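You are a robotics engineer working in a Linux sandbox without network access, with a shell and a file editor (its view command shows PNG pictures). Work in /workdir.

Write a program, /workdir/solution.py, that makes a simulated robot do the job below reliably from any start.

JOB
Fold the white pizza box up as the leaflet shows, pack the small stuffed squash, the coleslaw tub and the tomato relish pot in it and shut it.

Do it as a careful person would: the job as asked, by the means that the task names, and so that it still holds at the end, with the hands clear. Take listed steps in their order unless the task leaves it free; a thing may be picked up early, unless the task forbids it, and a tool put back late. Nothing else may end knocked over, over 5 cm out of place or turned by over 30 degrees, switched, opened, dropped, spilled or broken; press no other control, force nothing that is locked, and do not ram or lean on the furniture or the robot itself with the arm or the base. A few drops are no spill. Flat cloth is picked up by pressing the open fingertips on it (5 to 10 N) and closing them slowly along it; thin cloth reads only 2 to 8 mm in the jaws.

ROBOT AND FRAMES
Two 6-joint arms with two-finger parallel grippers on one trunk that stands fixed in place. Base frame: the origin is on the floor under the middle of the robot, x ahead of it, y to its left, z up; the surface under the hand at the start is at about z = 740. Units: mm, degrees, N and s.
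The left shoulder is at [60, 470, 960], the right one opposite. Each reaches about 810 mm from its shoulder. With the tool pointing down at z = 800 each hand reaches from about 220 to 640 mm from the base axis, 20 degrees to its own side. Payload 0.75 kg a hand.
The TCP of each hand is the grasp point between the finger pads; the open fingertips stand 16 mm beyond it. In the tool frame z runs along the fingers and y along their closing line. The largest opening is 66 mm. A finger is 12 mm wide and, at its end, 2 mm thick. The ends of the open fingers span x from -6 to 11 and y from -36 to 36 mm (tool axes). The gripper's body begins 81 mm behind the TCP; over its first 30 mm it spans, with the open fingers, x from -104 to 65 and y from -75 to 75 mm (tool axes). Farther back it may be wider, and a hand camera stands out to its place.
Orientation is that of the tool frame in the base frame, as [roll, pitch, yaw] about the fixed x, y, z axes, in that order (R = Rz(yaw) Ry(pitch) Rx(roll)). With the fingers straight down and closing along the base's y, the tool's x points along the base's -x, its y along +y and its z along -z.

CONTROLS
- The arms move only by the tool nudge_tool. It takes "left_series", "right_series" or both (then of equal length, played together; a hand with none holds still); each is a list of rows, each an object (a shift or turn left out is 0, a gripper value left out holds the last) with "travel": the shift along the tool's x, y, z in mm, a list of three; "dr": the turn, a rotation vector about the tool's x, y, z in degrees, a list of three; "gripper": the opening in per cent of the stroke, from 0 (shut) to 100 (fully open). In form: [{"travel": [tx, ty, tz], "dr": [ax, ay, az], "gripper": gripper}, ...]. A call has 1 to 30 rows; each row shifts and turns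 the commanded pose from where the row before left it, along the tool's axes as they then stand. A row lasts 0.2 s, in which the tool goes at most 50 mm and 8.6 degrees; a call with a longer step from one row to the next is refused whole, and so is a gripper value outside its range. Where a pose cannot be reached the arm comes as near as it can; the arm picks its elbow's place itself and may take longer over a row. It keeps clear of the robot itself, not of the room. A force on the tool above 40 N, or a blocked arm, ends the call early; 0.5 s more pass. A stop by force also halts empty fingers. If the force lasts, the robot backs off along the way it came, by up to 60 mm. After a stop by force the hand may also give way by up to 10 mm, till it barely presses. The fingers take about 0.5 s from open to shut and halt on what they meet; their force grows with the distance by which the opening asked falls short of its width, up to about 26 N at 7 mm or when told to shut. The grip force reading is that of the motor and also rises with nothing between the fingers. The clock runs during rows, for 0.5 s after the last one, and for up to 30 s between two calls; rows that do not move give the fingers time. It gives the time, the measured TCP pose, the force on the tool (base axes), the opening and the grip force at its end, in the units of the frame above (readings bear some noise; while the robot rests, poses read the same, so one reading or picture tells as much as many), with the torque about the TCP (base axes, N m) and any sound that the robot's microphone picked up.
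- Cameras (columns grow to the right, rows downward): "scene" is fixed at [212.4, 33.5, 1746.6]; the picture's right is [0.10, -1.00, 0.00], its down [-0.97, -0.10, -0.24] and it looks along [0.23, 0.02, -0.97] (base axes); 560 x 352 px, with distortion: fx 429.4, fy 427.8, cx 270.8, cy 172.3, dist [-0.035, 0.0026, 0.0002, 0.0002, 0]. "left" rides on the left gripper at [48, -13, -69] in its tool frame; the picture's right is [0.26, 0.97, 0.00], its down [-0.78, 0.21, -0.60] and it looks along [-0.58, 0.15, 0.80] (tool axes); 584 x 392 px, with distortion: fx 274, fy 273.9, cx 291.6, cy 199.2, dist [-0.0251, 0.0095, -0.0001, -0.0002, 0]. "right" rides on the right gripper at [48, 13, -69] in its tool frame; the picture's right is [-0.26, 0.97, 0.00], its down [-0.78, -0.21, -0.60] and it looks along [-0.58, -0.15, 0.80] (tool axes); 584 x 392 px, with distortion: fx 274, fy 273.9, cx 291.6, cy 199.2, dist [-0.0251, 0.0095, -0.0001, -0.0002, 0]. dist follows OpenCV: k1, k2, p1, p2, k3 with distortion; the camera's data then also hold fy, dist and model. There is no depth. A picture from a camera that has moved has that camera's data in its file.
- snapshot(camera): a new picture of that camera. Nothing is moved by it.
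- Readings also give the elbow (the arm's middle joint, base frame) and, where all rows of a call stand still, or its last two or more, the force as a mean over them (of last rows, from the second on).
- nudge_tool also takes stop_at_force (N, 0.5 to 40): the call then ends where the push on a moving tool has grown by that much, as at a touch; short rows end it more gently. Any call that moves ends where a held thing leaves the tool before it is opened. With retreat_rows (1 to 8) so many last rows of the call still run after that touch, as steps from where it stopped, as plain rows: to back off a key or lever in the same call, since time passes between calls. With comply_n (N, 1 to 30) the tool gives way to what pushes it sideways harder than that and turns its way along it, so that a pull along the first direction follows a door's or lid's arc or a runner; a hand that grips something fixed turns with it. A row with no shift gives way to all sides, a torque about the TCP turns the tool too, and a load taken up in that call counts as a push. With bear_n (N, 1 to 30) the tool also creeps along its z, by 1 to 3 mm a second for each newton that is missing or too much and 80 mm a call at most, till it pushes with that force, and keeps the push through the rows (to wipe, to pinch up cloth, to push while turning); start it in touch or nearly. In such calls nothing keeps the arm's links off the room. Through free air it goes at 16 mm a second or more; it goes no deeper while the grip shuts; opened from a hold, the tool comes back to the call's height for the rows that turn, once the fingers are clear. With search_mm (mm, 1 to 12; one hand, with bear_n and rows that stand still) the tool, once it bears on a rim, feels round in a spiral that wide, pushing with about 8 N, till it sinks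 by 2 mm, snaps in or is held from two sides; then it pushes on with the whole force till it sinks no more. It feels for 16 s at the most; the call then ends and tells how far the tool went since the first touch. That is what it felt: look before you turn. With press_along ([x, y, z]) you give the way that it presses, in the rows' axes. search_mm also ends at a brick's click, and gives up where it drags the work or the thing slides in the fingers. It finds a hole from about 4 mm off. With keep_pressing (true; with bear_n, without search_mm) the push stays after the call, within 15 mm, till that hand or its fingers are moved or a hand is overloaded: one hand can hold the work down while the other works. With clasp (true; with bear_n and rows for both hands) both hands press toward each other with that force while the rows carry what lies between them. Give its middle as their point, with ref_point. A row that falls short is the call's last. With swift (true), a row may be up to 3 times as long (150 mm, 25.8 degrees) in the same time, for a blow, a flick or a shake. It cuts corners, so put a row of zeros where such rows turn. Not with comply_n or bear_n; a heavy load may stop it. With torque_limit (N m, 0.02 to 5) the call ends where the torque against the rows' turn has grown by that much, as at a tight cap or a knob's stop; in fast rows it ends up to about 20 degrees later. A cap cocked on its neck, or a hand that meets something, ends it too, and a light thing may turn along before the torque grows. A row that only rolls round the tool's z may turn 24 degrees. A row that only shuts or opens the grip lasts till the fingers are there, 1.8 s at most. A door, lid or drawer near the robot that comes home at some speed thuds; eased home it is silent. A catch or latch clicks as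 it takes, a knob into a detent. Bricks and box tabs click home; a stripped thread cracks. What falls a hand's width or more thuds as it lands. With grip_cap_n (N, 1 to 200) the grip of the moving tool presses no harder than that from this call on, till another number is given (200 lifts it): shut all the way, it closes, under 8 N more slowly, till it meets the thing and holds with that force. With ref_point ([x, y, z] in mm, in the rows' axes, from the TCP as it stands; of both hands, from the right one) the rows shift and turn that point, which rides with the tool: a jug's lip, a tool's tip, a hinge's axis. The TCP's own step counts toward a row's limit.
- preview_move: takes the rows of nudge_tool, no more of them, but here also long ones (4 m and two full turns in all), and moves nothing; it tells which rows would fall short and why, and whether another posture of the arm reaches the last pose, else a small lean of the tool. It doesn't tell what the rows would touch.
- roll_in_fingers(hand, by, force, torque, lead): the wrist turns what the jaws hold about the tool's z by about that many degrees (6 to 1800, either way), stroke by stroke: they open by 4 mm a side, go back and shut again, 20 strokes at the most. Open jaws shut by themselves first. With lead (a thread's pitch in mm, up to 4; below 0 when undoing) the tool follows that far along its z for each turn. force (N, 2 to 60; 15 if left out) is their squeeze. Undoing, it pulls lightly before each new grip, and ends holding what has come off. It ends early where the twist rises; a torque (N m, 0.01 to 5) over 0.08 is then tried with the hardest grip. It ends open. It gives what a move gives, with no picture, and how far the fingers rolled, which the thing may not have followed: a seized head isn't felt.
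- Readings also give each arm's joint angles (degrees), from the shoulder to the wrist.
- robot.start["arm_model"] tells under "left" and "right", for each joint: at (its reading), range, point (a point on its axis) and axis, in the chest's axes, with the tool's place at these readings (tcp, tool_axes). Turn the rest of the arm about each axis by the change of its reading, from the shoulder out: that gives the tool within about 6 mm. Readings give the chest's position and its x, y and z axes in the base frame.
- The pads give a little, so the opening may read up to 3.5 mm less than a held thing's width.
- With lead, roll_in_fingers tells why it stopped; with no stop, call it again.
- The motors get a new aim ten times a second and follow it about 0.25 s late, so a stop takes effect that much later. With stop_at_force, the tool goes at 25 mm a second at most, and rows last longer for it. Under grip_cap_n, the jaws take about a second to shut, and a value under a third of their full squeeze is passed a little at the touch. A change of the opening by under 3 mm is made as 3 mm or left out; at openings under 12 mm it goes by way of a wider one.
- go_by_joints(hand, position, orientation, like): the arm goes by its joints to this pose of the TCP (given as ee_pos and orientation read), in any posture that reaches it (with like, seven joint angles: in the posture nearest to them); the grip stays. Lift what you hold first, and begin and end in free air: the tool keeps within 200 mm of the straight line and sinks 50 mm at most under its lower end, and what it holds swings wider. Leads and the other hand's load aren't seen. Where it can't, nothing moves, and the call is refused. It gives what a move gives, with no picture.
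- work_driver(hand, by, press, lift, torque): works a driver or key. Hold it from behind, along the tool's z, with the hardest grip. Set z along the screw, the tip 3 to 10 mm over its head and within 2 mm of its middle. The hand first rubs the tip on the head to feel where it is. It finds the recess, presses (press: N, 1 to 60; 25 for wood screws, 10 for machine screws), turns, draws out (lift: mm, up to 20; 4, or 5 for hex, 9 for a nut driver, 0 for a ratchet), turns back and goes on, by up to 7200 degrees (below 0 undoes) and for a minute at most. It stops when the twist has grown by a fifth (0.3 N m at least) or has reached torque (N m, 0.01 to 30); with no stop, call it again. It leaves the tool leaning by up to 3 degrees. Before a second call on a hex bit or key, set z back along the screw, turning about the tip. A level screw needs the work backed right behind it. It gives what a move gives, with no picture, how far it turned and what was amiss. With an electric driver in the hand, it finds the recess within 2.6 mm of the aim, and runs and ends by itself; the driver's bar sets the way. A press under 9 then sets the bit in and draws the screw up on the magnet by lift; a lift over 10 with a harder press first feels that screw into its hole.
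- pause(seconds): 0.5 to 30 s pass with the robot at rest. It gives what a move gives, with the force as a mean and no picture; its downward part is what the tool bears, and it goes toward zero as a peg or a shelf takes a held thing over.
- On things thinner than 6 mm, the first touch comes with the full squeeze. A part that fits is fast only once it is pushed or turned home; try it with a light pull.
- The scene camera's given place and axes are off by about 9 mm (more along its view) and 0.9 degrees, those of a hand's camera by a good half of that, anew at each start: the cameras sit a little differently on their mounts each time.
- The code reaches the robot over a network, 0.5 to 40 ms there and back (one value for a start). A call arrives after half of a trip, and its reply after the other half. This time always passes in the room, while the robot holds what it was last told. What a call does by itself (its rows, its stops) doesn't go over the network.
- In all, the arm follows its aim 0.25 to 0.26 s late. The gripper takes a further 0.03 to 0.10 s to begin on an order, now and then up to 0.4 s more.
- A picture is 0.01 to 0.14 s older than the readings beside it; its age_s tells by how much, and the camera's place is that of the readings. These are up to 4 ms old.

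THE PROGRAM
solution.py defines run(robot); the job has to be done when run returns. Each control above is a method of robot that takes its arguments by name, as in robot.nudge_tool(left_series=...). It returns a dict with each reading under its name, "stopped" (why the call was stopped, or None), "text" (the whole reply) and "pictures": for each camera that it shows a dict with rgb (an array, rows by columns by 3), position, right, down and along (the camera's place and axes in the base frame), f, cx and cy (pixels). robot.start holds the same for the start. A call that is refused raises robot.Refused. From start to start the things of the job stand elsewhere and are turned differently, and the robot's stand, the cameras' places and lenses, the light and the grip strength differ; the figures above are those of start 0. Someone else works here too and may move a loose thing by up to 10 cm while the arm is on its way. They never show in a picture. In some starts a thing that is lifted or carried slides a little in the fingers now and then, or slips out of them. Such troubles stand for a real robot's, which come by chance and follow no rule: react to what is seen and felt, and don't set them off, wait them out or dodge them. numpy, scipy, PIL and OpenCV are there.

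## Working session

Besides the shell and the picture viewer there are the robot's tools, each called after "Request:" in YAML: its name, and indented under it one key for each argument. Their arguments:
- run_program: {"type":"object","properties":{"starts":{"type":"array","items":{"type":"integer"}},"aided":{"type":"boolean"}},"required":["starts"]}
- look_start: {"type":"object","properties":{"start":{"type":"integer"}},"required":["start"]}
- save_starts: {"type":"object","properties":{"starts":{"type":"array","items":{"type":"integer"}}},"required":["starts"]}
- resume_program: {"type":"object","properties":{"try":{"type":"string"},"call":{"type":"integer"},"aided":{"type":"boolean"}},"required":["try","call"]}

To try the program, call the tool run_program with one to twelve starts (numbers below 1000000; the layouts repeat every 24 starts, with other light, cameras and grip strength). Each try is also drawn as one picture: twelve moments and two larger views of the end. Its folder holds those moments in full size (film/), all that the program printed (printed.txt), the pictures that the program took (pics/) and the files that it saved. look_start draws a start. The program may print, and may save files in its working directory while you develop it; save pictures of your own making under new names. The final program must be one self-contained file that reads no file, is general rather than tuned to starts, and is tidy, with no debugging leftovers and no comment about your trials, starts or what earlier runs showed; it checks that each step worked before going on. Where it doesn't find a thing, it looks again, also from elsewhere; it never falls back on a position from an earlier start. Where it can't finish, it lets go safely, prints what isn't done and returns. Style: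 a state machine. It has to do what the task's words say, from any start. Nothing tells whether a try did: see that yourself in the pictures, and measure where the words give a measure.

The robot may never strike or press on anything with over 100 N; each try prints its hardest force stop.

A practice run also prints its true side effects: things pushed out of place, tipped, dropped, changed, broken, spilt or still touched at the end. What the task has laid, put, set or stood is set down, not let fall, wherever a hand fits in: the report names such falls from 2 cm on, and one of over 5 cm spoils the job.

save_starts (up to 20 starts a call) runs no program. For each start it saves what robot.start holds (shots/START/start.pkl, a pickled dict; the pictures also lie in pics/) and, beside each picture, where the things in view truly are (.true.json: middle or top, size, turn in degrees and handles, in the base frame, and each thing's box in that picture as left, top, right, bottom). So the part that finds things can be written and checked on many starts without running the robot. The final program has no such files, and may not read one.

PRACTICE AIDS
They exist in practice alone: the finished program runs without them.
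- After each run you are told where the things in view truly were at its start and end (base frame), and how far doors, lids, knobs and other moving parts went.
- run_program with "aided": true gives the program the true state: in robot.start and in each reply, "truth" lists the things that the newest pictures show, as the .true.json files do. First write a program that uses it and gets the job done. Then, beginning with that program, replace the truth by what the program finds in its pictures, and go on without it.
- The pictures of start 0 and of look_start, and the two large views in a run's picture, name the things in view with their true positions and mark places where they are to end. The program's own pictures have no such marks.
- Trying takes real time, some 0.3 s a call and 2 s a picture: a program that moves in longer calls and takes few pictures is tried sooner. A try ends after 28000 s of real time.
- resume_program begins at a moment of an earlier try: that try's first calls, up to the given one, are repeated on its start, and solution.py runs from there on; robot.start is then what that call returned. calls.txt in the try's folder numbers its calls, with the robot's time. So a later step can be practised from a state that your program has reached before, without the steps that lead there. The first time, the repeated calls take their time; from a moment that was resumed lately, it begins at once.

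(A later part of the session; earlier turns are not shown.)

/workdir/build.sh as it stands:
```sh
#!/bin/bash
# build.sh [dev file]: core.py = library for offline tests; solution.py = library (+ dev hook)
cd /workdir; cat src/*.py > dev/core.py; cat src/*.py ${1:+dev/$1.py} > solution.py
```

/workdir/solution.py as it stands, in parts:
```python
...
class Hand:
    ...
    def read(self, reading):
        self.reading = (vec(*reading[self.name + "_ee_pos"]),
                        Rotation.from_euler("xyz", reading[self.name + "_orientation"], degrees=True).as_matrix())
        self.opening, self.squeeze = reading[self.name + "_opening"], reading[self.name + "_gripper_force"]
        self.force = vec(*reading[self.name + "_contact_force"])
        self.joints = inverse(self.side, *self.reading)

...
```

```bash
cd /workdir; cat src/h_lid.py src/j_main.py
```

```text
# ---------------------------------------------------------------- the lid

def by_lid(x, along, out, back, total):
    """A point along the lid from its crease and out from its inner face, with the back wall and the lid at these angles."""
    return (vec(x, -WALL_Y - WALL * cosd(back), CARD / 2 + WALL * sind(back))
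            + along * vec(0, -cosd(total), sind(total)) + out * vec(0, sind(total), cosd(total)))


class RaiseLid(Step):
    """The left hand holds the floor down. The right one lifts the lid by a wing, then takes it in the fork of its
    fingers and leans it far over the box, so that it stays standing."""
    side = -1
    PRESS, FARTHEST = 19, 152
    ANCHORS = (5, -79, 27), (16, -62, 26), (14, -80, 33)  # place, heading and tilt at which the hand clears the front wall

    def __init__(self, box, y, heading, tilt, wing, finger):
        ahead = vec(cosd(heading), sind(heading), 0)
        self.anchor = Way(vec(-20, y, CARD), frame(ahead * sind(tilt) - Z * cosd(tilt), -ahead), 0)
        self.wing, self.finger, self.flat = wing, finger, lid_angle(box) < 14
        self.keys = {-1: [self.anchor.shifted(Z * 90), self.anchor, self.retreat()],
                     1: [self.fork(22, back=90)] + [self.fork(angle) for angle in (22, 60, 97, 125, self.FARTHEST)]}
        self.more_keys = {1: [self.pinch(0, 50, 95), self.pinch(0, 50), self.pinch(62)]} if self.flat else {}

    @classmethod
    def options(cls, box):
        return [cls(box, *anchor, wing, finger) for anchor in cls.ANCHORS for wing in (1, -1) for finger in (1, -1)]

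    def retreat(self):
        return self.anchor.shifted(vec(-10, 170, 135))

    def pinch(self, angle, width=3, height=9, inset=2):
        return Way(by_lid(self.wing * (LID_X - inset), 75, height, angle, angle), about(0, -.45 * angle) @ frame(-Z, -X),
                   width, self.wing, grip=0 if width <= 3 else None)

    def fork(self, angle, width=OPEN, off=0, down=0, back=0):
        """The lower fingertip lies on the lid's outer face, and the flap between the fingers."""
        axes = about(0, np.clip(160 - angle, 12, 75)) @ frame(-Z, Y * self.finger)
        point = by_lid(0, 113 + np.clip((70 - angle) / 3, 0, 15), -CARD / 2 - off, min(angle, 90), angle)
        return Way(point - back * axes[:, 2], axes, width, -self.finger, down * vec(0, cosd(angle), -sind(angle)))

    def carry_out(self, work):
        left = work.left
        work.approach(left, self.anchor.shifted(Z * 90)._replace(width=OPEN))
        work.glide(left, work.placed([self.anchor.shifted(Z * 60), self.anchor.shifted(Z * 10)]), grip_cap_n=200)
        work.touch(left, self.anchor._replace(push=-Z * self.PRESS))
        if self.flat:
            self.lift(work)
        self.lean_over(work)
        for panel, angle, doubt in ((BACK, 46, 7), (LID, 30, 7), (NEAR_WING, 38, 6), (FAR_WING, 38, 6), (FLAP, 100, 3)):
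            work.box = work.box.bent(panel, angle, doubt)
        work.park([work.right], work.ceiling() + 15)
        work.glide(left, [left.here()._replace(width=OPEN)] * 3)
        if not work.see(left) or work.box.doubts[[BACK, LID]].max() > 4:
            work.find(left, (BACK, LID))

    def lift(self, work):
        hand = work.right
        work.approach(hand, self.pinch(0, OPEN, 95, 6))
        work.home_in(hand, work.placed([self.pinch(0, 52, 50, 6), self.pinch(0, 52, 9, 6)]))
        closing = [self.pinch(0, *way) for way in ((36, 6, 4), (28, 7, 3), (20, 8), (12, 9))]
        work.move(hand, work.placed(closing + [self.pinch(0)] * 4), grip_cap_n=200)
        if not 1 < hand.opening < 7:
            raise Setback("the lid's wing is not between the fingers")
        if not work.move(hand, work.placed([self.pinch(angle) for angle in (10, 20, 30, 40, 50, 62)]), step=12, grip_cap_n=16):
            work.box = work.box.bent(BACK, 10, 8)
            raise Setback("the lid's wing slipped away")
        work.wait(4)
        work.move(hand, work.placed([self.pinch(angle) for angle in (50, 40, 32)]), step=20)
        work.move(hand, work.placed([self.pinch(32, width, inset=5) for width in (15, 30, 45, 50)]))
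        work.box = work.box.bent(BACK, 21, 6).bent(WINGS[self.wing], 50, 4)
        work.withdraw(hand, [self.pinch(32, 50, inset=5).shifted(Z * 50), self.pinch(0, OPEN, 160, 5)])
        if lid_angle(work.box) < 14:
            raise Setback("the lid has not come up")

    def lean_over(self, work):
        hand, left, start = work.right, work.left, lid_angle(work.box)
        work.travel(hand, self.fork(start, off=9, back=90).placed(work.box), work.ceiling() + 30)
        work.home_in(hand, work.placed([self.fork(start, off=9, back=55)]), within=2.5)
        work.glide(hand, work.placed([self.fork(start, off=9)]), step=20)
        work.move(hand, work.placed([self.fork(angle) for angle in np.linspace(start, 97, 9)]), step=15, free=True)
        for more in (0, 3, 6):  # only a firm push toward its crease keeps the lid from shoving the box away
            work.move(hand, work.placed([self.fork(97, 46)] * 2 * (not more) + [self.fork(97, 46, down=8 + more)]), grip_cap_n=200)
            if hand.force[2] > 7:
                break
        work.move(left, work.placed([self.anchor, self.anchor.shifted(-85 * self.anchor.axes[:, 2]), self.retreat()]))
        onward = ((105, 46, 7 + more), (115, 46, 5 + .7 * more), (125, 46, 3 + .3 * more), (135, 50, 0), (145, 50, 0), (self.FARTHEST, 50, 0))
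        if work.move(hand, work.placed([self.fork(angle, width, down=down) for angle, width, down in onward]), step=12):
            work.wait(10)
        work.move(hand, work.placed([self.fork(angle, 52) for angle in (140, 130, 120)]
                                    + [self.fork(angle, off=.9 * (120 - angle)) for angle in (110, 100, 90, 80)]
                                    + [self.fork(80, off=36, back=60)]), step=15)


class Clasp(Step):
    """With shut fingers, each hand lays a wing in by its edge, and both bring the lid down between them.

    Near the end the fingers roll inward from the wings' edges onto the lid's, so that the walls can pass.
    """
    ALONG, LEAD, DRIFT, OUT, ROLLED = 105, 7, 19, 26.5, 147

    def __init__(self, box):
        self.back, self.start = box.angles[BACK], lid_angle(box)
        self.wings = {side: box.angles[wing] for side, wing in WINGS.items()}
        self.keys = {side: [self.lookout(side), self.on_wing(side, self.start, 0, gap=45),
                            self.on_wing(side, self.start, .7), self.on_wing(side, 105, .7), self.on_wing(side, 122, 1),
                            self.on_wing(side, self.ROLLED, 1), self.on_lid(side, 173, 9), self.on_lid(side, 173, 12, gap=25, up=70)]
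                     for side in WINGS}

    def point(self, x, along, out, total):
        share = np.clip((total - self.start) / (135 - self.start), 0, 1)
        return by_lid(x, along, out, self.back + (90 - self.back) * share, total) + Y * self.DRIFT * share

    @staticmethod
    def axes(side, total, out):
        trail = np.interp(total, [77, 110, 150, 175], [36, 28, 8, 0])
        return frame(-vec(side * sind(out), -cosd(out) * sind(trail), cosd(out) * cosd(trail)), -X)

    def lookout(self, side):
        return Way(vec(side * 185, -110, 225), self.axes(side, 175, self.OUT))

    def on_wing(self, side, total, share, press=0, gap=0):
        wing = self.wings[side] + (93 - self.wings[side]) * share
        x = LID_X + 40 * cosd(wing) + CARD / 2 * sind(wing) + 1.1 + gap
        return Way(self.point(side * x, self.ALONG, 40 * sind(wing) + self.LEAD, total), self.axes(side, total, self.OUT),
                   0, push=-X * side * press)

    def on_lid(self, side, total, out, press=0, gap=0, up=0):
        fingers = self.axes(side, self.ROLLED, self.OUT)[:, 2]
        depth = (40 + self.LEAD + CARD / 2) / (fingers @ vec(0, sind(self.ROLLED), cosd(self.ROLLED)))
        along = self.ALONG - depth * (fingers @ vec(0, -cosd(self.ROLLED), sind(self.ROLLED)))
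        axes = self.axes(side, total, out)
        contact = self.point(side * (LID_X + CARD / 2 + gap), along, -CARD / 2, total) + Z * up
        return Way(contact + axes @ vec(0, -side * (2.08 + .434 * depth), depth), axes, 0, push=-X * side * press)

    def both(self, work, way, poses, **options):
        return work.go({hand: work.placed([way(side, *pose) for pose in poses]) for side, hand in work.hands.items()}, **options)

    def carry_out(self, work):
        self.look(work)
        if lid_tucked(work.box):
            return
        self.__init__(work.box)
        for side, hand in work.hands.items():
            work.home_in(hand, work.placed([self.on_wing(side, self.start, 0, gap=gap) for gap in (45, 12)]), grip_cap_n=200)
        if self.lay_in(work):
            self.bring_down(work)
        self.leave(work)
        box = work.box.bent(NEAR_WING, 52, 6).bent(FAR_WING, 52, 6)
        work.decide(work.right, [self.tucked(box), box.bent(BACK, 50, 6).bent(LID, 35, 6), box])
        if not lid_tucked(work.box):
            raise Setback("the lid would not come down")

    @staticmethod
    def tucked(box):
        return box.bent(BACK, 87, 3).bent(LID, 77, 6).bent(NEAR_WING, 89, 2).bent(FAR_WING, 89, 2)

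    def look(self, work):
        """The lid and its wings have gone on springing back since they were last seen."""
        box = work.box
        shapes = [box.bent(BACK, back, 3.2).bent(LID, lid, 4).bent(NEAR_WING, wing, doubt).bent(FAR_WING, wing, doubt)
                  for back, lid, wing, doubt in ((46, 29, 42, 2.5), (46, 23, 49, 2.5), (*box.angles[[BACK, LID]], 45, 5))]
        work.approach(work.right, self.lookout(1), [box, *shapes, self.tucked(box)])
        work.travel(work.left, self.lookout(-1).placed(work.box), work.ceiling())
        work.align(work.left, [work.box, work.box.bent(NEAR_WING, 45, 6)])

    def lay_in(self, work):
        """Bend the wings in and take the lid over the box by them; tells whether they are still between the fingers."""
        laying = [(self.start, share, press) for share, press in ((0, 0), (.15, 0), (.3, 1), (.45, 2), (.6, 3), (.7, 4))]
        rising = [(total, .7, 5) for total in np.linspace(self.start, max(self.start, 110), 6)[1:]]
        tucking = [[pose] * 2 for pose in ((114, .8, 6), (118, .9, 7), (122, 1, 8), (127, 1, 8), (132, 1, 8))]
        if not all(self.both(work, self.on_wing, poses) for poses in (laying, rising, *tucking)):
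            return False
        sunk = sum(side * (hand.here().tcp() - hand.pose()[0]) for side, hand in work.hands.items())
        return sunk @ work.box.axes @ X < 17

    def bring_down(self, work):
        lowering = [(self.on_wing, (total, 1, 8)) for total in (137, 142, self.ROLLED)]
        rolling = [(self.on_lid, (self.ROLLED + k, out, 8)) for k, out in enumerate((21, 15, 9))]
        for way, pose in lowering + rolling + [(self.on_lid, (total, 9, 8)) for total in (154, 159, 164, 169, 173)]:
            if not self.both(work, way, [pose] * 2):
                return

    @staticmethod
    def leave(work):
        """Draw the shut fingers outward and up, then open the right hand for a look."""
        work.go({hand: [hand.here().shifted(work.box.axes @ vec(side * out, 0, up)) for out, up in ((0, 0), (15, 2), (25, 70))]
                 for side, hand in work.hands.items()})
        work.park([work.left], work.ceiling())
        work.glide(work.right, [work.right.here().shifted(Z * 40)._replace(width=OPEN)])


class Press(Step):
    """Push the lid down until it is flush with the walls."""
    SPOT = vec(0, 52, WALL + CARD)

    def __init__(self, heading, tilt):
        self.way = Way(self.SPOT, lean(heading, tilt), 0)
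        self.keys = {1: [self.way.shifted(Z * 85), self.way]}

    @classmethod
    def options(cls):
        return [cls(heading, tilt) for tilt in (0, 18) for heading in (90, 135, 45, 0, 180)]

    def carry_out(self, work):
        hand, above = work.right, self.way.shifted(Z * 85)._replace(width=OPEN)
        work.approach(hand, above)
        work.home_in(hand, work.placed([self.way.shifted(Z * 62)]), grip_cap_n=200)
        work.move(hand, work.placed([self.way]), step=8)
        for press in (3, 6, 9, 13, 17):
            if work.box.local(hand.tip())[2] > self.SPOT[2] + 1.5:
                work.move(hand, work.placed([self.way._replace(push=-Z * press)]))
        work.wait(8)
        work.box = work.box.bent(BACK, 89, 2).bent(LID, 88, 5)
        work.withdraw(hand, [self.way, self.way.shifted(Z * 40), above], [LID])


# ---------------------------------------------------------------- the job

class Job:
    """The state machine. A state looks at what is left to do, does one piece of it and names the state that follows."""

    PATIENCE = 28

    def __init__(self, robot):
        self.work, self.visits = Workplace(robot), collections.Counter()

    def run(self, state="survey"):
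        while state != "done":
            self.visits[state] += 1
            if self.visits[state] > self.PATIENCE:
                print(f"Not done: the job got no further than '{state.replace('_', ' ')}'.")
                break
            try:
                state = getattr(self, state)()
                self.work.setbacks = 0
            except (Setback, self.work.robot.Refused, ValueError, cv2.error) as trouble:
                print(f"{state.replace('_', ' ')}: {trouble}")
                self.visits[state] += 1
                self.work.setbacks += 1
                self.work.let_go()

    def step(self, tasks, later=()):
        """Carry out a step for one of the tasks; tells whether there was any."""
        if tasks:
            step = self.work.choose(tasks, later)
            if not step:
                self.work.make_do()
                raise Setback("there is no room to work at the box")
            self.work.enlist(step.side)
            step.carry_out(self.work)
        return bool(tasks)

    def strokes(self, creases, kind=Stroke):
        """Tasks for the creases that do not stand yet, the most advanced first."""
        angles = self.work.box.angles
        return [kind.options(crease) for crease in sorted(creases, key=lambda crease: -angles[crease.panel])
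                if angles[crease.panel] + angles[INNER] * (crease.panel == TOP) < crease.rest]

    def orbits(self, kind, corners):
        return [kind.options(corner) for corner in corners if self.work.box.angles[EARS[corner]] < kind.LEAST]

    def locked(self):
        """The front wall looks locked, and its tabs were heard to go in or have had many tries to."""
        return front_locked(self.work.box) and ("click" in self.work.heard or self.visits["lock_front"] > 6)

    def survey(self):
        self.work.survey()
        return "raise_sides"

    def raise_sides(self):
        return "raise_sides" if self.step(self.strokes(SIDE_CREASES), self.orbits(Orbit, EARS)) else "turn_ears"

    def turn_ears(self):
        return "turn_ears" if self.step(self.orbits(Orbit, EARS), [Lock.options()]) else "crease_roll"

    def crease_roll(self):
        return "crease_roll" if self.step(self.strokes([ROLL_CREASE]), [Lock.options()]) else "raise_front"

    def raise_front(self):
        return "raise_front" if self.step(self.strokes([WALL_CREASE], WallStroke), [Lock.options()]) else "set_front"

    def set_front(self):
        self.step([WallStroke.options(UPRIGHT_CREASE)], [Lock.options()])
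        return "lock_front" if self.work.box.angles[FRONT] > UPRIGHT_CREASE.rest else "raise_front"

    def lock_front(self):
        if not self.locked():
            self.step([Lock.options()])
        return "square_ears" if self.locked() else "lock_front" if front_stands(self.work.box) else "raise_front"

    def square_ears(self):
        tasks = self.orbits(SecondOrbit, [(-1, -1), (1, -1)])
        return "square_ears" if self.step(tasks, self.strokes(LID_CREASES)) else "bend_flaps"

    def bend_flaps(self):
        later = [RaiseLid.options(self.work.box)]
        return "bend_flaps" if self.step(self.strokes(LID_CREASES), later) else "raise_lid"

    def raise_lid(self):
        if lid_angle(self.work.box) > 62:
            return "pack"
        self.step([RaiseLid.options(self.work.box)])
        return "raise_lid"

    def pack(self):
        work = self.work
        left = [food for food in FOODS if food not in work.packed]
        if not left:
            work.check_packing()
            return "tuck_lid" if len(work.packed) == len(FOODS) else "pack"
        if any(food not in work.items for food in left):
            work.find_food([food for food in left if food not in work.items])
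        tasks = [task for task in (Pack.options(work, work.items[food]) for food in left) if task]
        steps = (work.choose([task], tasks[index + 1:]) for index, task in enumerate(tasks))
        step = next(filter(None, steps), None) or Fetch.option(work, work.items[left[0]])
        if not step:
            work.doubt(work.items[left[0]])
            raise Setback(f"the {left[0].name} is out of reach")
        work.enlist(step.side)
        step.carry_out(work)
        return "pack"

    def tuck_lid(self):
        if lid_tucked(self.work.box):
            return "press_lid"
        self.step([[Clasp(self.work.box)]])
        return "tuck_lid"

    def press_lid(self):
        if not lid_tucked(self.work.box):
            return "tuck_lid"
        self.step([Press.options()])
        return "clear_hands" if lid_angle(self.work.box) > 174 else "press_lid"

    def clear_hands(self):
        self.work.park(self.work.hands.values(), self.work.ceiling())
        print("The box is folded, packed and shut.")
        return "done"


def run(robot):
    Job(robot).run()
```

```bash
cd /workdir; ./build.sh hook; python3 -c "import ast;ast.parse(open('solution.py').read())"; cp -r src src_108
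```

```text
(no output)
```

Request:
run_program:
  starts: [100,104,109,113,118,97,99,102,105,111,116,119]
  aided: true

```text
start 100: the program ran to its end; ended at 1045 s after 648 calls; force stops 0; side effects: none; picture: runs/108_start100/film.png
truly, at the start (base frame, mm): white pizza box middle [427.0, -85.0, 741.0], turned 163.0 degrees; small stuffed squash middle [495.0, 248.0, 768.0], turned -71.0 degrees; white pizza box inside top [427.0, -87.0, 743.0], turned 163.0 degrees; coleslaw tub middle [381.0, 209.0, 769.0], turned -71.0 degrees; tomato relish pot middle [308.0, 185.0, 765.0], turned -71.0 degrees; cherry cheese board middle [424.0, 224.0, 745.0], turned -71.0 degrees; white pizza box right front ear middle [340.0, 60.0, 741.0], turned to -0.0 degrees (shut 90.0, open 0.0); white pizza box right side middle [307.0, -47.0, 741.0], turned to 0.0 degrees (shut 90.0, open 0.0); white pizza box right back ear middle [274.0, -153.0, 741.0], turned to 0.0 degrees (shut 90.0, open 0.0); white pizza box inner wall middle [477.0, 74.0, 741.0], turned to -0.0 degrees (shut 90.0, open 0.0); white pizza box wall top middle [469.0, 48.0, 741.0], turned to -0.0 degrees (shut 90.0, open 0.0); white pizza box front wall middle [460.0, 21.0, 741.0], turned to -0.0 degrees (shut 90.0, open 0.0); white pizza box back wall middle [394.0, -191.0, 741.0], turned to -0.0 degrees (shut 90.0, open 0.0); white pizza box right lid wing middle [251.0, -261.0, 741.0], turned to 0.0 degrees (shut 90.0, open 0.0); white pizza box lid middle [362.0, -292.0, 741.0], turned to 0.0 degrees (shut 90.0, open 0.0); white pizza box left front ear middle [581.0, -15.0, 741.0], turned to -0.0 degrees (shut 90.0, open 0.0)
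truly, at the end (base frame, mm): white pizza box middle [380.0, -128.0, 741.0], turned 125.0 degrees; small stuffed squash middle [350.0, -98.0, 761.0], turned 126.0 degrees; white pizza box inside top [379.0, -129.0, 743.0], turned 125.0 degrees; coleslaw tub middle [428.0, -147.0, 762.0], turned 148.0 degrees; tomato relish pot middle [366.0, -191.0, 758.0], turned 116.0 degrees; checked napkin middle [553.0, -704.0, 760.0], its own corners [[645.0, -662.0, 741.0], [606.0, -754.0, 741.0], [567.0, -821.0, 756.0], [454.0, -583.0, 741.0]], 30% lying open; white pizza box left back ear middle [355.0, -236.0, 765.0], turned to 91.3 degrees (shut 90.0, open 0.0); cherry cheese board middle [424.0, 224.0, 745.0], turned -71.0 degrees; white pizza box left side middle [438.0, -211.0, 766.0], turned to 91.1 degrees (shut 90.0, open 0.0); white pizza box back wall middle [309.0, -178.0, 766.0], turned to 88.6 degrees (shut 90.0, open 0.0)
truly, parts that move: white pizza box right front ear turns from 90 (shut) to 0 (open) degrees: -0 at the start, -27.8 to 125 on the way, 89.6 at the end; white pizza box right side turns from 90 (shut) to 0 (open) degrees: 0 at the start, 0 to 148 on the way, 90.4 at the end; white pizza box right back ear turns from 90 (shut) to 0 (open) degrees: 0 at the start, -27.8 to 172 on the way, 91 at the end; white pizza box inner wall turns from 90 (shut) to 0 (open) degrees: -0 at the start, -2.1 to 103.3 on the way, 96.6 at the end; white pizza box wall top turns from 90 (shut) to 0 (open) degrees: -0 at the start, -0.1 to 148.4 on the way, 82.5 at the end; white pizza box front wall turns from 90 (shut) to 0 (open) degrees: -0 at the start, -0.2 to 90.5 on the way, 89.5 at the end; white pizza box back wall turns from 90 (shut) to 0 (open) degrees: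 -0 at the start, -0.6 to 90.5 on the way, 88.6 at the end; white pizza box right lid wing turns from 90 (shut) to 0 (open) degrees: 0 at the start, 0 to 91.8 on the way, 87.9 at the end

start 104: the program ran to its end; ended at 1101 s after 647 calls; force stops 0; side effects: none; picture: runs/108_start104/film.png
truly, at the start (base frame, mm): white pizza box middle [327.0, -151.0, 741.0], turned -150.0 degrees; small stuffed squash middle [446.0, 137.0, 768.0], turned -95.0 degrees; white pizza box inside top [328.0, -153.0, 743.0], turned -150.0 degrees; coleslaw tub middle [326.0, 146.0, 769.0], turned -95.0 degrees; tomato relish pot middle [249.0, 152.0, 765.0], turned -95.0 degrees; cherry cheese board middle [371.0, 143.0, 745.0], turned -95.0 degrees; white pizza box back wall middle [383.0, -248.0, 741.0], turned to -0.0 degrees (shut 90.0, open 0.0); white pizza box left front ear middle [379.0, 9.0, 741.0], turned to -0.0 degrees (shut 90.0, open 0.0); white pizza box left back ear middle [492.0, -184.0, 741.0], turned to 0.0 degrees (shut 90.0, open 0.0); white pizza box left side middle [436.0, -88.0, 741.0], turned to 0.0 degrees (shut 90.0, open 0.0); white pizza box right back ear middle [274.0, -310.0, 741.0], turned to 0.0 degrees (shut 90.0, open 0.0); white pizza box right side middle [218.0, -215.0, 741.0], turned to 0.0 degrees (shut 90.0, open 0.0); white pizza box lid middle [436.0, -339.0, 741.0], turned to 0.0 degrees (shut 90.0, open 0.0); white pizza box front wall middle [271.0, -55.0, 741.0], turned to -0.0 degrees (shut 90.0, open 0.0); white pizza box left lid wing middle [538.0, -284.0, 741.0], turned to 0.0 degrees (shut 90.0, open 0.0); white pizza box inner wall middle [243.0, -7.0, 741.0], turned to -0.0 degrees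 (shut 90.0, open 0.0)
truly, at the end (base frame, mm): white pizza box middle [364.0, -152.0, 741.0], turned 112.0 degrees; small stuffed squash middle [339.0, -111.0, 761.0], turned 112.0 degrees; white pizza box inside top [363.0, -153.0, 743.0], turned 112.0 degrees; coleslaw tub middle [346.0, -205.0, 762.0], turned 40.0 degrees; tomato relish pot middle [415.0, -173.0, 758.0], turned -119.0 degrees; white pizza box left back ear middle [317.0, -250.0, 765.0], turned to 95.7 degrees (shut 90.0, open 0.0); white pizza box left side middle [402.0, -246.0, 766.0], turned to 91.2 degrees (shut 90.0, open 0.0); checked napkin middle [503.0, -805.0, 760.0], its own corners [[595.0, -762.0, 741.0], [556.0, -854.0, 741.0], [517.0, -921.0, 756.0], [404.0, -683.0, 741.0]], 30% lying open; white pizza box back wall middle [284.0, -184.0, 766.0], turned to 89.7 degrees (shut 90.0, open 0.0); white pizza box lid middle [359.0, -154.0, 788.0], turned to 91.7 degrees (shut 90.0, open 0.0)
truly, parts that move: white pizza box back wall turns from 90 (shut) to 0 (open) degrees: -0 at the start, -1.7 to 91.5 on the way, 89.7 at the end; white pizza box left front ear turns from 90 (shut) to 0 (open) degrees: -0 at the start, -28 to 121.4 on the way, 89.6 at the end; white pizza box left back ear turns from 90 (shut) to 0 (open) degrees: 0 at the start, -28.4 to 167.2 on the way, 95.7 at the end; white pizza box left side turns from 90 (shut) to 0 (open) degrees: 0 at the start, 0 to 148.3 on the way, 91.2 at the end; white pizza box right back ear turns from 90 (shut) to 0 (open) degrees: 0 at the start, -23.4 to 172 on the way, 98.3 at the end; white pizza box right side turns from 90 (shut) to 0 (open) degrees: 0 at the start, 0 to 146.1 on the way, 90.8 at the end; white pizza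 box lid turns from 90 (shut) to 0 (open) degrees: 0 at the start, -1.1 to 91.7 on the way, 91.7 at the end; white pizza box front wall turns from 90 (shut) to 0 (open) degrees: -0 at the start, -0.2 to 90.5 on the way, 89.4 at the end

start 109: the program ran to its end; ended at 1052 s after 644 calls; force stops 1, the hardest at 43 N; side effects: none; picture: runs/108_start109/film.png
truly, at the start (base frame, mm): white pizza box middle [411.0, -48.0, 741.0], turned -157.0 degrees; small stuffed squash middle [504.0, 229.0, 768.0], turned -86.0 degrees; white pizza box inside top [412.0, -50.0, 743.0], turned -157.0 degrees; coleslaw tub middle [385.0, 221.0, 769.0], turned -86.0 degrees; tomato relish pot middle [308.0, 216.0, 765.0], turned -86.0 degrees; white pizza box right front ear middle [252.0, 7.0, 741.0], turned to -0.0 degrees (shut 90.0, open 0.0); white pizza box right side middle [295.0, -97.0, 741.0], turned to 0.0 degrees (shut 90.0, open 0.0); white pizza box front wall middle [368.0, 54.0, 741.0], turned to -0.0 degrees (shut 90.0, open 0.0); white pizza box wall top middle [357.0, 80.0, 741.0], turned to -0.0 degrees (shut 90.0, open 0.0); white pizza box inner wall middle [347.0, 105.0, 741.0], turned to -0.0 degrees (shut 90.0, open 0.0); white pizza box right back ear middle [338.0, -199.0, 741.0], turned to 0.0 degrees (shut 90.0, open 0.0); cherry cheese board middle [430.0, 224.0, 745.0], turned -86.0 degrees; white pizza box back wall middle [454.0, -151.0, 741.0], turned to -0.0 degrees (shut 90.0, open 0.0); white pizza box left front ear middle [484.0, 104.0, 741.0], turned to -0.0 degrees (shut 90.0, open 0.0); white pizza box left side middle [528.0, 0.0, 741.0], turned to 0.0 degrees (shut 90.0, open 0.0); white pizza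 box right lid wing middle [390.0, -297.0, 741.0], turned to 0.0 degrees (shut 90.0, open 0.0)
truly, at the end (base frame, mm): white pizza box middle [412.0, -147.0, 741.0], turned 118.0 degrees; small stuffed squash middle [382.0, -112.0, 761.0], turned 118.0 degrees; white pizza box inside top [410.0, -148.0, 743.0], turned 118.0 degrees; coleslaw tub middle [454.0, -173.0, 762.0], turned 123.0 degrees; tomato relish pot middle [396.0, -205.0, 758.0], turned 133.0 degrees; checked napkin middle [553.0, -704.0, 760.0], its own corners [[645.0, -662.0, 741.0], [606.0, -754.0, 741.0], [567.0, -821.0, 756.0], [454.0, -583.0, 741.0]], 30% lying open; white pizza box left back ear middle [373.0, -251.0, 765.0], turned to 90.0 degrees (shut 90.0, open 0.0); white pizza box left lid wing middle [456.0, -234.0, 769.0], turned to 88.0 degrees (shut 90.0, open 0.0); white pizza box left side middle [459.0, -236.0, 766.0], turned to 91.1 degrees (shut 90.0, open 0.0); cherry cheese board middle [430.0, 224.0, 745.0], turned -86.0 degrees; white pizza box back wall middle [335.0, -188.0, 766.0], turned to 89.9 degrees (shut 90.0, open 0.0)
truly, parts that move: white pizza box right front ear turns from 90 (shut) to 0 (open) degrees: -0 at the start, -27.8 to 124.7 on the way, 89.6 at the end; white pizza box right side turns from 90 (shut) to 0 (open) degrees: 0 at the start, 0 to 148 on the way, 89.3 at the end; white pizza box front wall turns from 90 (shut) to 0 (open) degrees: -0 at the start, -0.2 to 90.5 on the way, 89.5 at the end; white pizza box wall top turns from 90 (shut) to 0 (open) degrees: -0 at the start, -0 to 144.5 on the way, 82.1 at the end; white pizza box inner wall turns from 90 (shut) to 0 (open) degrees: -0 at the start, -2.2 to 104 on the way, 97 at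 the end; white pizza box right back ear turns from 90 (shut) to 0 (open) degrees: 0 at the start, -27.8 to 172 on the way, 89.6 at the end; white pizza box back wall turns from 90 (shut) to 0 (open) degrees: -0 at the start, -0.3 to 90.5 on the way, 89.9 at the end; white pizza box left front ear turns from 90 (shut) to 0 (open) degrees: -0 at the start, -30.5 to 121.8 on the way, 89.6 at the end

start 113: the program ran to its end; ended at 1082 s after 652 calls; force stops 0; side effects: none; picture: runs/108_start113/film.png
truly, at the start (base frame, mm): white pizza box middle [366.0, -7.0, 741.0], turned -167.0 degrees; small stuffed squash middle [273.0, 270.0, 768.0], turned 93.0 degrees; white pizza box inside top [367.0, -9.0, 743.0], turned -167.0 degrees; coleslaw tub middle [393.0, 278.0, 769.0], turned 93.0 degrees; tomato relish pot middle [470.0, 282.0, 765.0], turned 93.0 degrees; cherry cheese board middle [348.0, 275.0, 745.0], turned 93.0 degrees; white pizza box right side middle [244.0, -36.0, 741.0], turned to 0.0 degrees (shut 90.0, open 0.0); white pizza box right front ear middle [218.0, 74.0, 741.0], turned to -0.0 degrees (shut 90.0, open 0.0); white pizza box front wall middle [341.0, 101.0, 741.0], turned to -0.0 degrees (shut 90.0, open 0.0); white pizza box wall top middle [335.0, 128.0, 741.0], turned to -0.0 degrees (shut 90.0, open 0.0); white pizza box right back ear middle [269.0, -144.0, 741.0], turned to 0.0 degrees (shut 90.0, open 0.0); white pizza box inner wall middle [328.0, 155.0, 741.0], turned to -0.0 degrees (shut 90.0, open 0.0); white pizza box back wall middle [392.0, -115.0, 741.0], turned to -0.0 degrees (shut 90.0, open 0.0); white pizza box left side middle [489.0, 22.0, 741.0], turned to 0.0 degrees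 (shut 90.0, open 0.0); white pizza box left front ear middle [463.0, 131.0, 741.0], turned to -0.0 degrees (shut 90.0, open 0.0); white pizza box left back ear middle [514.0, -86.0, 741.0], turned to 0.0 degrees (shut 90.0, open 0.0)
truly, at the end (base frame, mm): white pizza box middle [392.0, -134.0, 741.0], turned 116.0 degrees; small stuffed squash middle [364.0, -93.0, 761.0], turned 116.0 degrees; white pizza box inside top [390.0, -134.0, 743.0], turned 116.0 degrees; coleslaw tub middle [432.0, -159.0, 762.0], turned -106.0 degrees; tomato relish pot middle [369.0, -187.0, 758.0], turned 58.0 degrees; checked napkin middle [503.0, -705.0, 760.0], its own corners [[595.0, -662.0, 741.0], [556.0, -754.0, 741.0], [517.0, -821.0, 756.0], [404.0, -583.0, 741.0]], 30% lying open; cherry cheese board middle [348.0, 275.0, 745.0], turned 93.0 degrees; white pizza box left back ear middle [352.0, -234.0, 765.0], turned to 97.9 degrees (shut 90.0, open 0.0); white pizza box left side middle [435.0, -225.0, 766.0], turned to 91.2 degrees (shut 90.0, open 0.0); white pizza box back wall middle [314.0, -171.0, 766.0], turned to 90.3 degrees (shut 90.0, open 0.0)
truly, parts that move: white pizza box right side turns from 90 (shut) to 0 (open) degrees: 0 at the start, 0 to 146.7 on the way, 91.2 at the end; white pizza box right front ear turns from 90 (shut) to 0 (open) degrees: -0 at the start, -24.6 to 126.5 on the way, 89.6 at the end; white pizza box front wall turns from 90 (shut) to 0 (open) degrees: -0 at the start, -0.2 to 90.6 on the way, 89.4 at the end; white pizza box wall top turns from 90 (shut) to 0 (open) degrees: -0 at the start, -0 to 136.1 on the way, 93.5 at the end; white pizza box right back ear turns from 90 (shut) to 0 (open) degrees: 0 at the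 start, -24.9 to 171.1 on the way, 97.3 at the end; white pizza box inner wall turns from 90 (shut) to 0 (open) degrees: -0 at the start, -2.3 to 105.9 on the way, 85.7 at the end; white pizza box back wall turns from 90 (shut) to 0 (open) degrees: -0 at the start, -0.6 to 90.8 on the way, 90.3 at the end; white pizza box left side turns from 90 (shut) to 0 (open) degrees: 0 at the start, 0 to 148.2 on the way, 91.2 at the end

start 118: the program ran to its end; ended at 1194 s after 720 calls; force stops 5, the hardest at 40 N; side effects: none; picture: runs/108_start118/film.png
truly, at the start (base frame, mm): white pizza box middle [311.0, -292.0, 741.0], turned 178.0 degrees; small stuffed squash middle [462.0, 81.0, 768.0], turned -65.0 degrees; white pizza box inside top [311.0, -293.0, 743.0], turned 178.0 degrees; coleslaw tub middle [353.0, 31.0, 769.0], turned -65.0 degrees; tomato relish pot middle [283.0, -1.0, 765.0], turned -65.0 degrees; cherry cheese board middle [394.0, 50.0, 745.0], turned -65.0 degrees; white pizza box inner wall middle [318.0, -125.0, 741.0], turned to -0.0 degrees (shut 90.0, open 0.0); white pizza box wall top middle [317.0, -152.0, 741.0], turned to -0.0 degrees (shut 90.0, open 0.0); pizza box leaflet middle [615.0, -341.0, 873.0], turned -87.0 degrees; white pizza box left back ear middle [433.0, -407.0, 741.0], turned to 0.0 degrees (shut 90.0, open 0.0); white pizza box front wall middle [316.0, -180.0, 741.0], turned to -0.0 degrees (shut 90.0, open 0.0); white pizza box back wall middle [307.0, -403.0, 741.0], turned to -0.0 degrees (shut 90.0, open 0.0); white pizza box left side middle [438.0, -296.0, 741.0], turned to 0.0 degrees (shut 90.0, open 0.0); white pizza box left lid wing middle [419.0, -516.0, 741.0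], turned to 0.0 degrees (shut 90.0, open 0.0); white pizza box left front ear middle [442.0, -184.0, 741.0], turned to -0.0 degrees (shut 90.0, open 0.0); white pizza box lid middle [304.0, -509.0, 741.0], turned to 0.0 degrees (shut 90.0, open 0.0)
truly, at the end (base frame, mm): white pizza box middle [333.0, -195.0, 741.0], turned 108.0 degrees; small stuffed squash middle [317.0, -154.0, 761.0], turned 107.0 degrees; white pizza box inside top [331.0, -195.0, 743.0], turned 108.0 degrees; coleslaw tub middle [370.0, -230.0, 762.0], turned 72.0 degrees; tomato relish pot middle [305.0, -247.0, 758.0], turned 108.0 degrees; white pizza box left lid wing middle [360.0, -289.0, 771.0], turned to 88.1 degrees (shut 90.0, open 0.0); white pizza box left side middle [364.0, -291.0, 766.0], turned to 91.1 degrees (shut 90.0, open 0.0); white pizza box left back ear middle [276.0, -290.0, 765.0], turned to 90.5 degrees (shut 90.0, open 0.0); pizza box leaflet middle [615.0, -341.0, 873.0], turned -87.0 degrees; white pizza box lid middle [327.0, -197.0, 790.0], turned to 91.7 degrees (shut 90.0, open 0.0); white pizza box back wall middle [250.0, -222.0, 766.0], turned to 88.8 degrees (shut 90.0, open 0.0); checked napkin middle [503.0, -855.0, 760.0], its own corners [[595.0, -812.0, 741.0], [556.0, -904.0, 741.0], [517.0, -971.0, 756.0], [404.0, -733.0, 741.0]], 30% lying open; white pizza box wall top middle [412.0, -169.0, 791.0], turned to 87.9 degrees (shut 90.0, open 0.0); white pizza box lid flap middle [401.0, -173.0, 769.0], turned to 100.1 degrees (shut 90.0, open 0.0)
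truly, parts that move: white pizza box inner wall turns from 90 (shut) to 0 (open) degrees: -0 at the start, -2.7 to 103 on the way, 91.3 at the end; white pizza box wall top turns from 90 (shut) to 0 (open) degrees: -0 at the start, -0.1 to 149 on the way, 87.9 at the end; white pizza box left back ear turns from 90 (shut) to 0 (open) degrees: 0 at the start, -26.7 to 166.5 on the way, 90.5 at the end; white pizza box front wall turns from 90 (shut) to 0 (open) degrees: -0 at the start, -0.2 to 90.5 on the way, 89.4 at the end; white pizza box back wall turns from 90 (shut) to 0 (open) degrees: -0 at the start, -1.2 to 90 on the way, 88.8 at the end; white pizza box left side turns from 90 (shut) to 0 (open) degrees: 0 at the start, 0 to 147.2 on the way, 91.1 at the end; white pizza box left lid wing turns from 90 (shut) to 0 (open) degrees: 0 at the start, 0 to 96.3 on the way, 88.1 at the end; white pizza box left front ear turns from 90 (shut) to 0 (open) degrees: -0 at the start, -26.3 to 121.4 on the way, 89.6 at the end

start 97: the program ran to its end; ended at 1174 s after 740 calls; force stops 0; side effects: none; picture: runs/108_start97/film.png
truly, at the start (base frame, mm): white pizza box middle [479.0, -153.0, 741.0], turned -169.0 degrees; small stuffed squash middle [706.0, 208.0, 768.0], turned -76.0 degrees; white pizza box inside top [480.0, -154.0, 743.0], turned -169.0 degrees; coleslaw tub middle [590.0, 180.0, 769.0], turned -76.0 degrees; tomato relish pot middle [515.0, 162.0, 765.0], turned -76.0 degrees; white pizza box right front ear middle [334.0, -67.0, 741.0], turned to -0.0 degrees (shut 90.0, open 0.0); white pizza box right side middle [356.0, -177.0, 741.0], turned to 0.0 degrees (shut 90.0, open 0.0); white pizza box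 front wall middle [458.0, -44.0, 741.0], turned to -0.0 degrees (shut 90.0, open 0.0); white pizza box wall top middle [452.0, -16.0, 741.0], turned to -0.0 degrees (shut 90.0, open 0.0); white pizza box inner wall middle [447.0, 11.0, 741.0], turned to -0.0 degrees (shut 90.0, open 0.0); white pizza box right back ear middle [378.0, -286.0, 741.0], turned to 0.0 degrees (shut 90.0, open 0.0); white pizza box back wall middle [501.0, -262.0, 741.0], turned to -0.0 degrees (shut 90.0, open 0.0); white pizza box left front ear middle [581.0, -18.0, 741.0], turned to -0.0 degrees (shut 90.0, open 0.0); white pizza box left side middle [603.0, -128.0, 741.0], turned to 0.0 degrees (shut 90.0, open 0.0); white pizza box right lid wing middle [409.0, -392.0, 741.0], turned to 0.0 degrees (shut 90.0, open 0.0); white pizza box left back ear middle [625.0, -237.0, 741.0], turned to 0.0 degrees (shut 90.0, open 0.0)
truly, at the end (base frame, mm): white pizza box middle [424.0, -122.0, 741.0], turned 116.0 degrees; small stuffed squash middle [398.0, -87.0, 761.0], turned 115.0 degrees; white pizza box inside top [423.0, -123.0, 743.0], turned 116.0 degrees; coleslaw tub middle [466.0, -147.0, 762.0], turned -161.0 degrees; tomato relish pot middle [408.0, -176.0, 758.0], turned 161.0 degrees; white pizza box left back ear middle [385.0, -224.0, 765.0], turned to 97.1 degrees (shut 90.0, open 0.0); white pizza box left side middle [469.0, -213.0, 766.0], turned to 91.1 degrees (shut 90.0, open 0.0)
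truly, parts that move: white pizza box right front ear turns from 90 (shut) to 0 (open) degrees: -0 at the start, -22.1 to 126.1 on the way, 89.6 at the end; white pizza box right side turns from 90 (shut) to 0 (open) degrees: 0 at the start, 0 to 145.8 on the way, 90.4 at the end; white pizza box front wall turns from 90 (shut) to 0 (open) degrees: -0 at the start, -0.2 to 90.5 on the way, 89.5 at the end; white pizza box wall top turns from 90 (shut) to 0 (open) degrees: -0 at the start, -0.1 to 136 on the way, 82.2 at the end; white pizza box inner wall turns from 90 (shut) to 0 (open) degrees: -0 at the start, -2.2 to 107 on the way, 96.9 at the end; white pizza box right back ear turns from 90 (shut) to 0 (open) degrees: 0 at the start, -22.4 to 172 on the way, 97.8 at the end; white pizza box back wall turns from 90 (shut) to 0 (open) degrees: -0 at the start, -0.6 to 90.8 on the way, 90.3 at the end; white pizza box left front ear turns from 90 (shut) to 0 (open) degrees: -0 at the start, -27.8 to 119.9 on the way, 89.6 at the end

start 99: the program ran to its end; ended at 1165 s after 724 calls; force stops 0; side effects: none; picture: runs/108_start99/film.png
truly, at the start (base frame, mm): white pizza box middle [396.0, -74.0, 741.0], turned 169.0 degrees; small stuffed squash middle [539.0, 224.0, 768.0], turned -95.0 degrees; white pizza box inside top [396.0, -76.0, 743.0], turned 169.0 degrees; coleslaw tub middle [420.0, 234.0, 769.0], turned -95.0 degrees; tomato relish pot middle [343.0, 241.0, 765.0], turned -95.0 degrees; white pizza box right side middle [273.0, -50.0, 741.0], turned to 0.0 degrees (shut 90.0, open 0.0); white pizza box front wall middle [418.0, 35.0, 741.0], turned to -0.0 degrees (shut 90.0, open 0.0); white pizza box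 right front ear middle [294.0, 60.0, 741.0], turned to -0.0 degrees (shut 90.0, open 0.0); white pizza box back wall middle [375.0, -184.0, 741.0], turned to -0.0 degrees (shut 90.0, open 0.0); white pizza box wall top middle [423.0, 62.0, 741.0], turned to -0.0 degrees (shut 90.0, open 0.0); white pizza box right back ear middle [251.0, -159.0, 741.0], turned to 0.0 degrees (shut 90.0, open 0.0); white pizza box inner wall middle [429.0, 89.0, 741.0], turned to -0.0 degrees (shut 90.0, open 0.0); cherry cheese board middle [465.0, 230.0, 745.0], turned -95.0 degrees; white pizza box left side middle [520.0, -99.0, 741.0], turned to 0.0 degrees (shut 90.0, open 0.0); white pizza box left front ear middle [542.0, 12.0, 741.0], turned to -0.0 degrees (shut 90.0, open 0.0); white pizza box left back ear middle [499.0, -207.0, 741.0], turned to 0.0 degrees (shut 90.0, open 0.0)
truly, at the end (base frame, mm): white pizza box middle [398.0, -117.0, 741.0], turned 126.0 degrees; small stuffed squash middle [365.0, -80.0, 761.0], turned 145.0 degrees; white pizza box inside top [397.0, -118.0, 743.0], turned 126.0 degrees; coleslaw tub middle [444.0, -133.0, 762.0], turned 90.0 degrees; tomato relish pot middle [389.0, -174.0, 758.0], turned 146.0 degrees; white pizza box left back ear middle [373.0, -226.0, 766.0], turned to 89.5 degrees (shut 90.0, open 0.0); checked napkin middle [603.0, -704.0, 760.0], its own corners [[695.0, -662.0, 741.0], [656.0, -754.0, 741.0], [617.0, -821.0, 756.0], [504.0, -583.0, 741.0]], 30% lying open; cherry cheese board middle [465.0, 230.0, 745.0], turned -95.0 degrees; white pizza box left side middle [457.0, -200.0, 766.0], turned to 90.7 degrees (shut 90.0, open 0.0); white pizza box back wall middle [327.0, -168.0, 766.0], turned to 87.7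 degrees (shut 90.0, open 0.0)
truly, parts that move: white pizza box right side turns from 90 (shut) to 0 (open) degrees: 0 at the start, 0 to 147.4 on the way, 89.8 at the end; white pizza box front wall turns from 90 (shut) to 0 (open) degrees: -0 at the start, -0.2 to 90.4 on the way, 89.4 at the end; white pizza box right front ear turns from 90 (shut) to 0 (open) degrees: -0 at the start, -26.6 to 125.9 on the way, 89.6 at the end; white pizza box back wall turns from 90 (shut) to 0 (open) degrees: -0 at the start, -0.4 to 90.8 on the way, 87.7 at the end; white pizza box wall top turns from 90 (shut) to 0 (open) degrees: -0 at the start, -0 to 150.2 on the way, 92.7 at the end; white pizza box right back ear turns from 90 (shut) to 0 (open) degrees: 0 at the start, -26.9 to 172 on the way, 98 at the end; white pizza box inner wall turns from 90 (shut) to 0 (open) degrees: -0 at the start, -2.9 to 104 on the way, 86.5 at the end; white pizza box left side turns from 90 (shut) to 0 (open) degrees: 0 at the start, 0 to 147.8 on the way, 90.7 at the end

start 102: the program ran to its end; ended at 1028 s after 618 calls; force stops 1, the hardest at 40 N; side effects: none; picture: runs/108_start102/film.png
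truly, at the start (base frame, mm): white pizza box middle [410.0, -210.0, 741.0], turned -177.0 degrees; small stuffed squash middle [480.0, 126.0, 768.0], turned -86.0 degrees; white pizza box inside top [410.0, -212.0, 743.0], turned -177.0 degrees; coleslaw tub middle [361.0, 117.0, 769.0], turned -86.0 degrees; tomato relish pot middle [284.0, 111.0, 765.0], turned -86.0 degrees; white pizza box right front ear middle [278.0, -105.0, 741.0], turned to -0.0 degrees (shut 90.0, open 0.0); white pizza box right side middle [284.0, -217.0, 741.0], turned to 0.0 degrees (shut 90.0, open 0.0); white pizza box front wall middle [404.0, -99.0, 741.0], turned to -0.0 degrees (shut 90.0, open 0.0); white pizza box wall top middle [402.0, -71.0, 741.0], turned to -0.0 degrees (shut 90.0, open 0.0); white pizza box inner wall middle [400.0, -44.0, 741.0], turned to -0.0 degrees (shut 90.0, open 0.0); cherry cheese board middle [406.0, 120.0, 745.0], turned -86.0 degrees; white pizza box right back ear middle [290.0, -327.0, 741.0], turned to 0.0 degrees (shut 90.0, open 0.0); white pizza box back wall middle [416.0, -321.0, 741.0], turned to -0.0 degrees (shut 90.0, open 0.0); white pizza box left front ear middle [529.0, -91.0, 741.0], turned to -0.0 degrees (shut 90.0, open 0.0); white pizza box left side middle [536.0, -203.0, 741.0], turned to 0.0 degrees (shut 90.0, open 0.0); white pizza box left back ear middle [542.0, -313.0, 741.0], turned to 0.0 degrees (shut 90.0, open 0.0)
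truly, at the end (base frame, mm): white pizza box middle [395.0, -118.0, 741.0], turned 125.0 degrees; small stuffed squash middle [362.0, -89.0, 761.0], turned 126.0 degrees; white pizza box inside top [394.0, -119.0, 743.0], turned 125.0 degrees; coleslaw tub middle [434.0, -141.0, 762.0], turned 66.0 degrees; tomato relish pot middle [386.0, -174.0, 758.0], turned 60.0 degrees; white pizza box left back ear middle [371.0, -225.0, 765.0], turned to 96.6 degrees (shut 90.0, open 0.0); checked napkin middle [553.0, -805.0, 760.0], its own corners [[645.0, -762.0, 741.0], [606.0, -854.0, 741.0], [567.0, -921.0, 756.0], [454.0, -683.0, 741.0]], 30% lying open; white pizza box left side middle [453.0, -201.0, 766.0], turned to 91.1 degrees (shut 90.0, open 0.0)
truly, parts that move: white pizza box right front ear turns from 90 (shut) to 0 (open) degrees: -0 at the start, -20 to 125.8 on the way, 89.6 at the end; white pizza box right side turns from 90 (shut) to 0 (open) degrees: 0 at the start, 0 to 145 on the way, 90.9 at the end; white pizza box front wall turns from 90 (shut) to 0 (open) degrees: -0 at the start, -0.2 to 90.5 on the way, 89.4 at the end; white pizza box wall top turns from 90 (shut) to 0 (open) degrees: -0 at the start, -0.1 to 142.7 on the way, 90.3 at the end; white pizza box inner wall turns from 90 (shut) to 0 (open) degrees: -0 at the start, -3 to 100.4 on the way, 88.9 at the end; white pizza box right back ear turns from 90 (shut) to 0 (open) degrees: 0 at the start, -20.3 to 170.2 on the way, 97.3 at the end; white pizza box back wall turns from 90 (shut) to 0 (open) degrees: -0 at the start, -0.9 to 90.7 on the way, 89.9 at the end; white pizza box left front ear turns from 90 (shut) to 0 (open) degrees: -0 at the start, -28.9 to 122.6 on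 the way, 89.6 at the end

start 105: the program ran to its end; ended at 1006 s after 619 calls; force stops 0; side effects: none; picture: runs/108_start105/film.png
truly, at the start (base frame, mm): white pizza box middle [440.0, -197.0, 741.0], turned 166.0 degrees; small stuffed squash middle [475.0, 66.0, 768.0], turned -94.0 degrees; white pizza box inside top [439.0, -198.0, 743.0], turned 166.0 degrees; coleslaw tub middle [355.0, 74.0, 769.0], turned -94.0 degrees; tomato relish pot middle [279.0, 79.0, 765.0], turned -94.0 degrees; cherry cheese board middle [400.0, 71.0, 745.0], turned -94.0 degrees; white pizza box back wall middle [413.0, -305.0, 741.0], turned to -0.0 degrees (shut 90.0, open 0.0); white pizza box left back ear middle [535.0, -335.0, 741.0], turned to 0.0 degrees (shut 90.0, open 0.0); white pizza box lid middle [387.0, -407.0, 741.0], turned to 0.0 degrees (shut 90.0, open 0.0); white pizza box left lid wing middle [498.0, -439.0, 741.0], turned to 0.0 degrees (shut 90.0, open 0.0); pizza box leaflet middle [688.0, -350.0, 873.0], turned -94.0 degrees; white pizza box right front ear middle [345.0, -57.0, 741.0], turned to -0.0 degrees (shut 90.0, open 0.0); white pizza box left side middle [562.0, -227.0, 741.0], turned to 0.0 degrees (shut 90.0, open 0.0); white pizza box right back ear middle [291.0, -273.0, 741.0], turned to 0.0 degrees (shut 90.0, open 0.0); white pizza box right lid wing middle [273.0, -382.0, 741.0], turned to 0.0 degrees (shut 90.0, open 0.0); white pizza box inner wall middle [480.0, -35.0, 741.0], turned to -0.0 degrees (shut 90.0, open 0.0)
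truly, at the end (base frame, mm): white pizza box middle [369.0, -171.0, 741.0], turned 115.0 degrees; small stuffed squash middle [339.0, -136.0, 761.0], turned 115.0 degrees; white pizza box inside top [367.0, -171.0, 743.0], turned 115.0 degrees; coleslaw tub middle [410.0, -200.0, 762.0], turned 48.0 degrees; tomato relish pot middle [352.0, -225.0, 758.0], turned 62.0 degrees; white pizza box left back ear middle [326.0, -271.0, 765.0], turned to 95.9 degrees (shut 90.0, open 0.0); white pizza box left lid wing middle [407.0, -260.0, 770.0], turned to 88.0 degrees (shut 90.0, open 0.0); white pizza box left side middle [411.0, -262.0, 766.0], turned to 91.1 degrees (shut 90.0, open 0.0); white pizza box back wall middle [290.0, -207.0, 766.0], turned to 89.6 degrees (shut 90.0, open 0.0); white pizza box lid middle [364.0, -173.0, 789.0], turned to 91.7 degrees (shut 90.0, open 0.0); pizza box leaflet middle [689.0, -351.0, 873.0], turned -95.0 degrees
truly, parts that move: white pizza box back wall turns from 90 (shut) to 0 (open) degrees: -0 at the start, -0.3 to 90.7 on the way, 89.6 at the end; white pizza box left back ear turns from 90 (shut) to 0 (open) degrees: 0 at the start, -30 to 168.4 on the way, 95.9 at the end; white pizza box lid turns from 90 (shut) to 0 (open) degrees: 0 at the start, -1.2 to 91.7 on the way, 91.7 at the end; white pizza box left lid wing turns from 90 (shut) to 0 (open) degrees: 0 at the start, 0 to 92.4 on the way, 88 at the end; white pizza box right front ear turns from 90 (shut) to 0 (open) degrees: -0 at the start, -17.2 to 125.4 on the way, 89.6 at the end; white pizza box left side turns from 90 (shut) to 0 (open) degrees: 0 at the start, 0 to 148.7 on the way, 91.1 at the end; white pizza box right back ear turns from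 90 (shut) to 0 (open) degrees: 0 at the start, -17.5 to 168.3 on the way, 95.4 at the end; white pizza box right lid wing turns from 90 (shut) to 0 (open) degrees: 0 at the start, 0 to 92.9 on the way, 88 at the end

start 111: the program ran to its end; ended at 1048 s after 672 calls; force stops 2, the hardest at 40 N; side effects: none; picture: runs/108_start111/film.png
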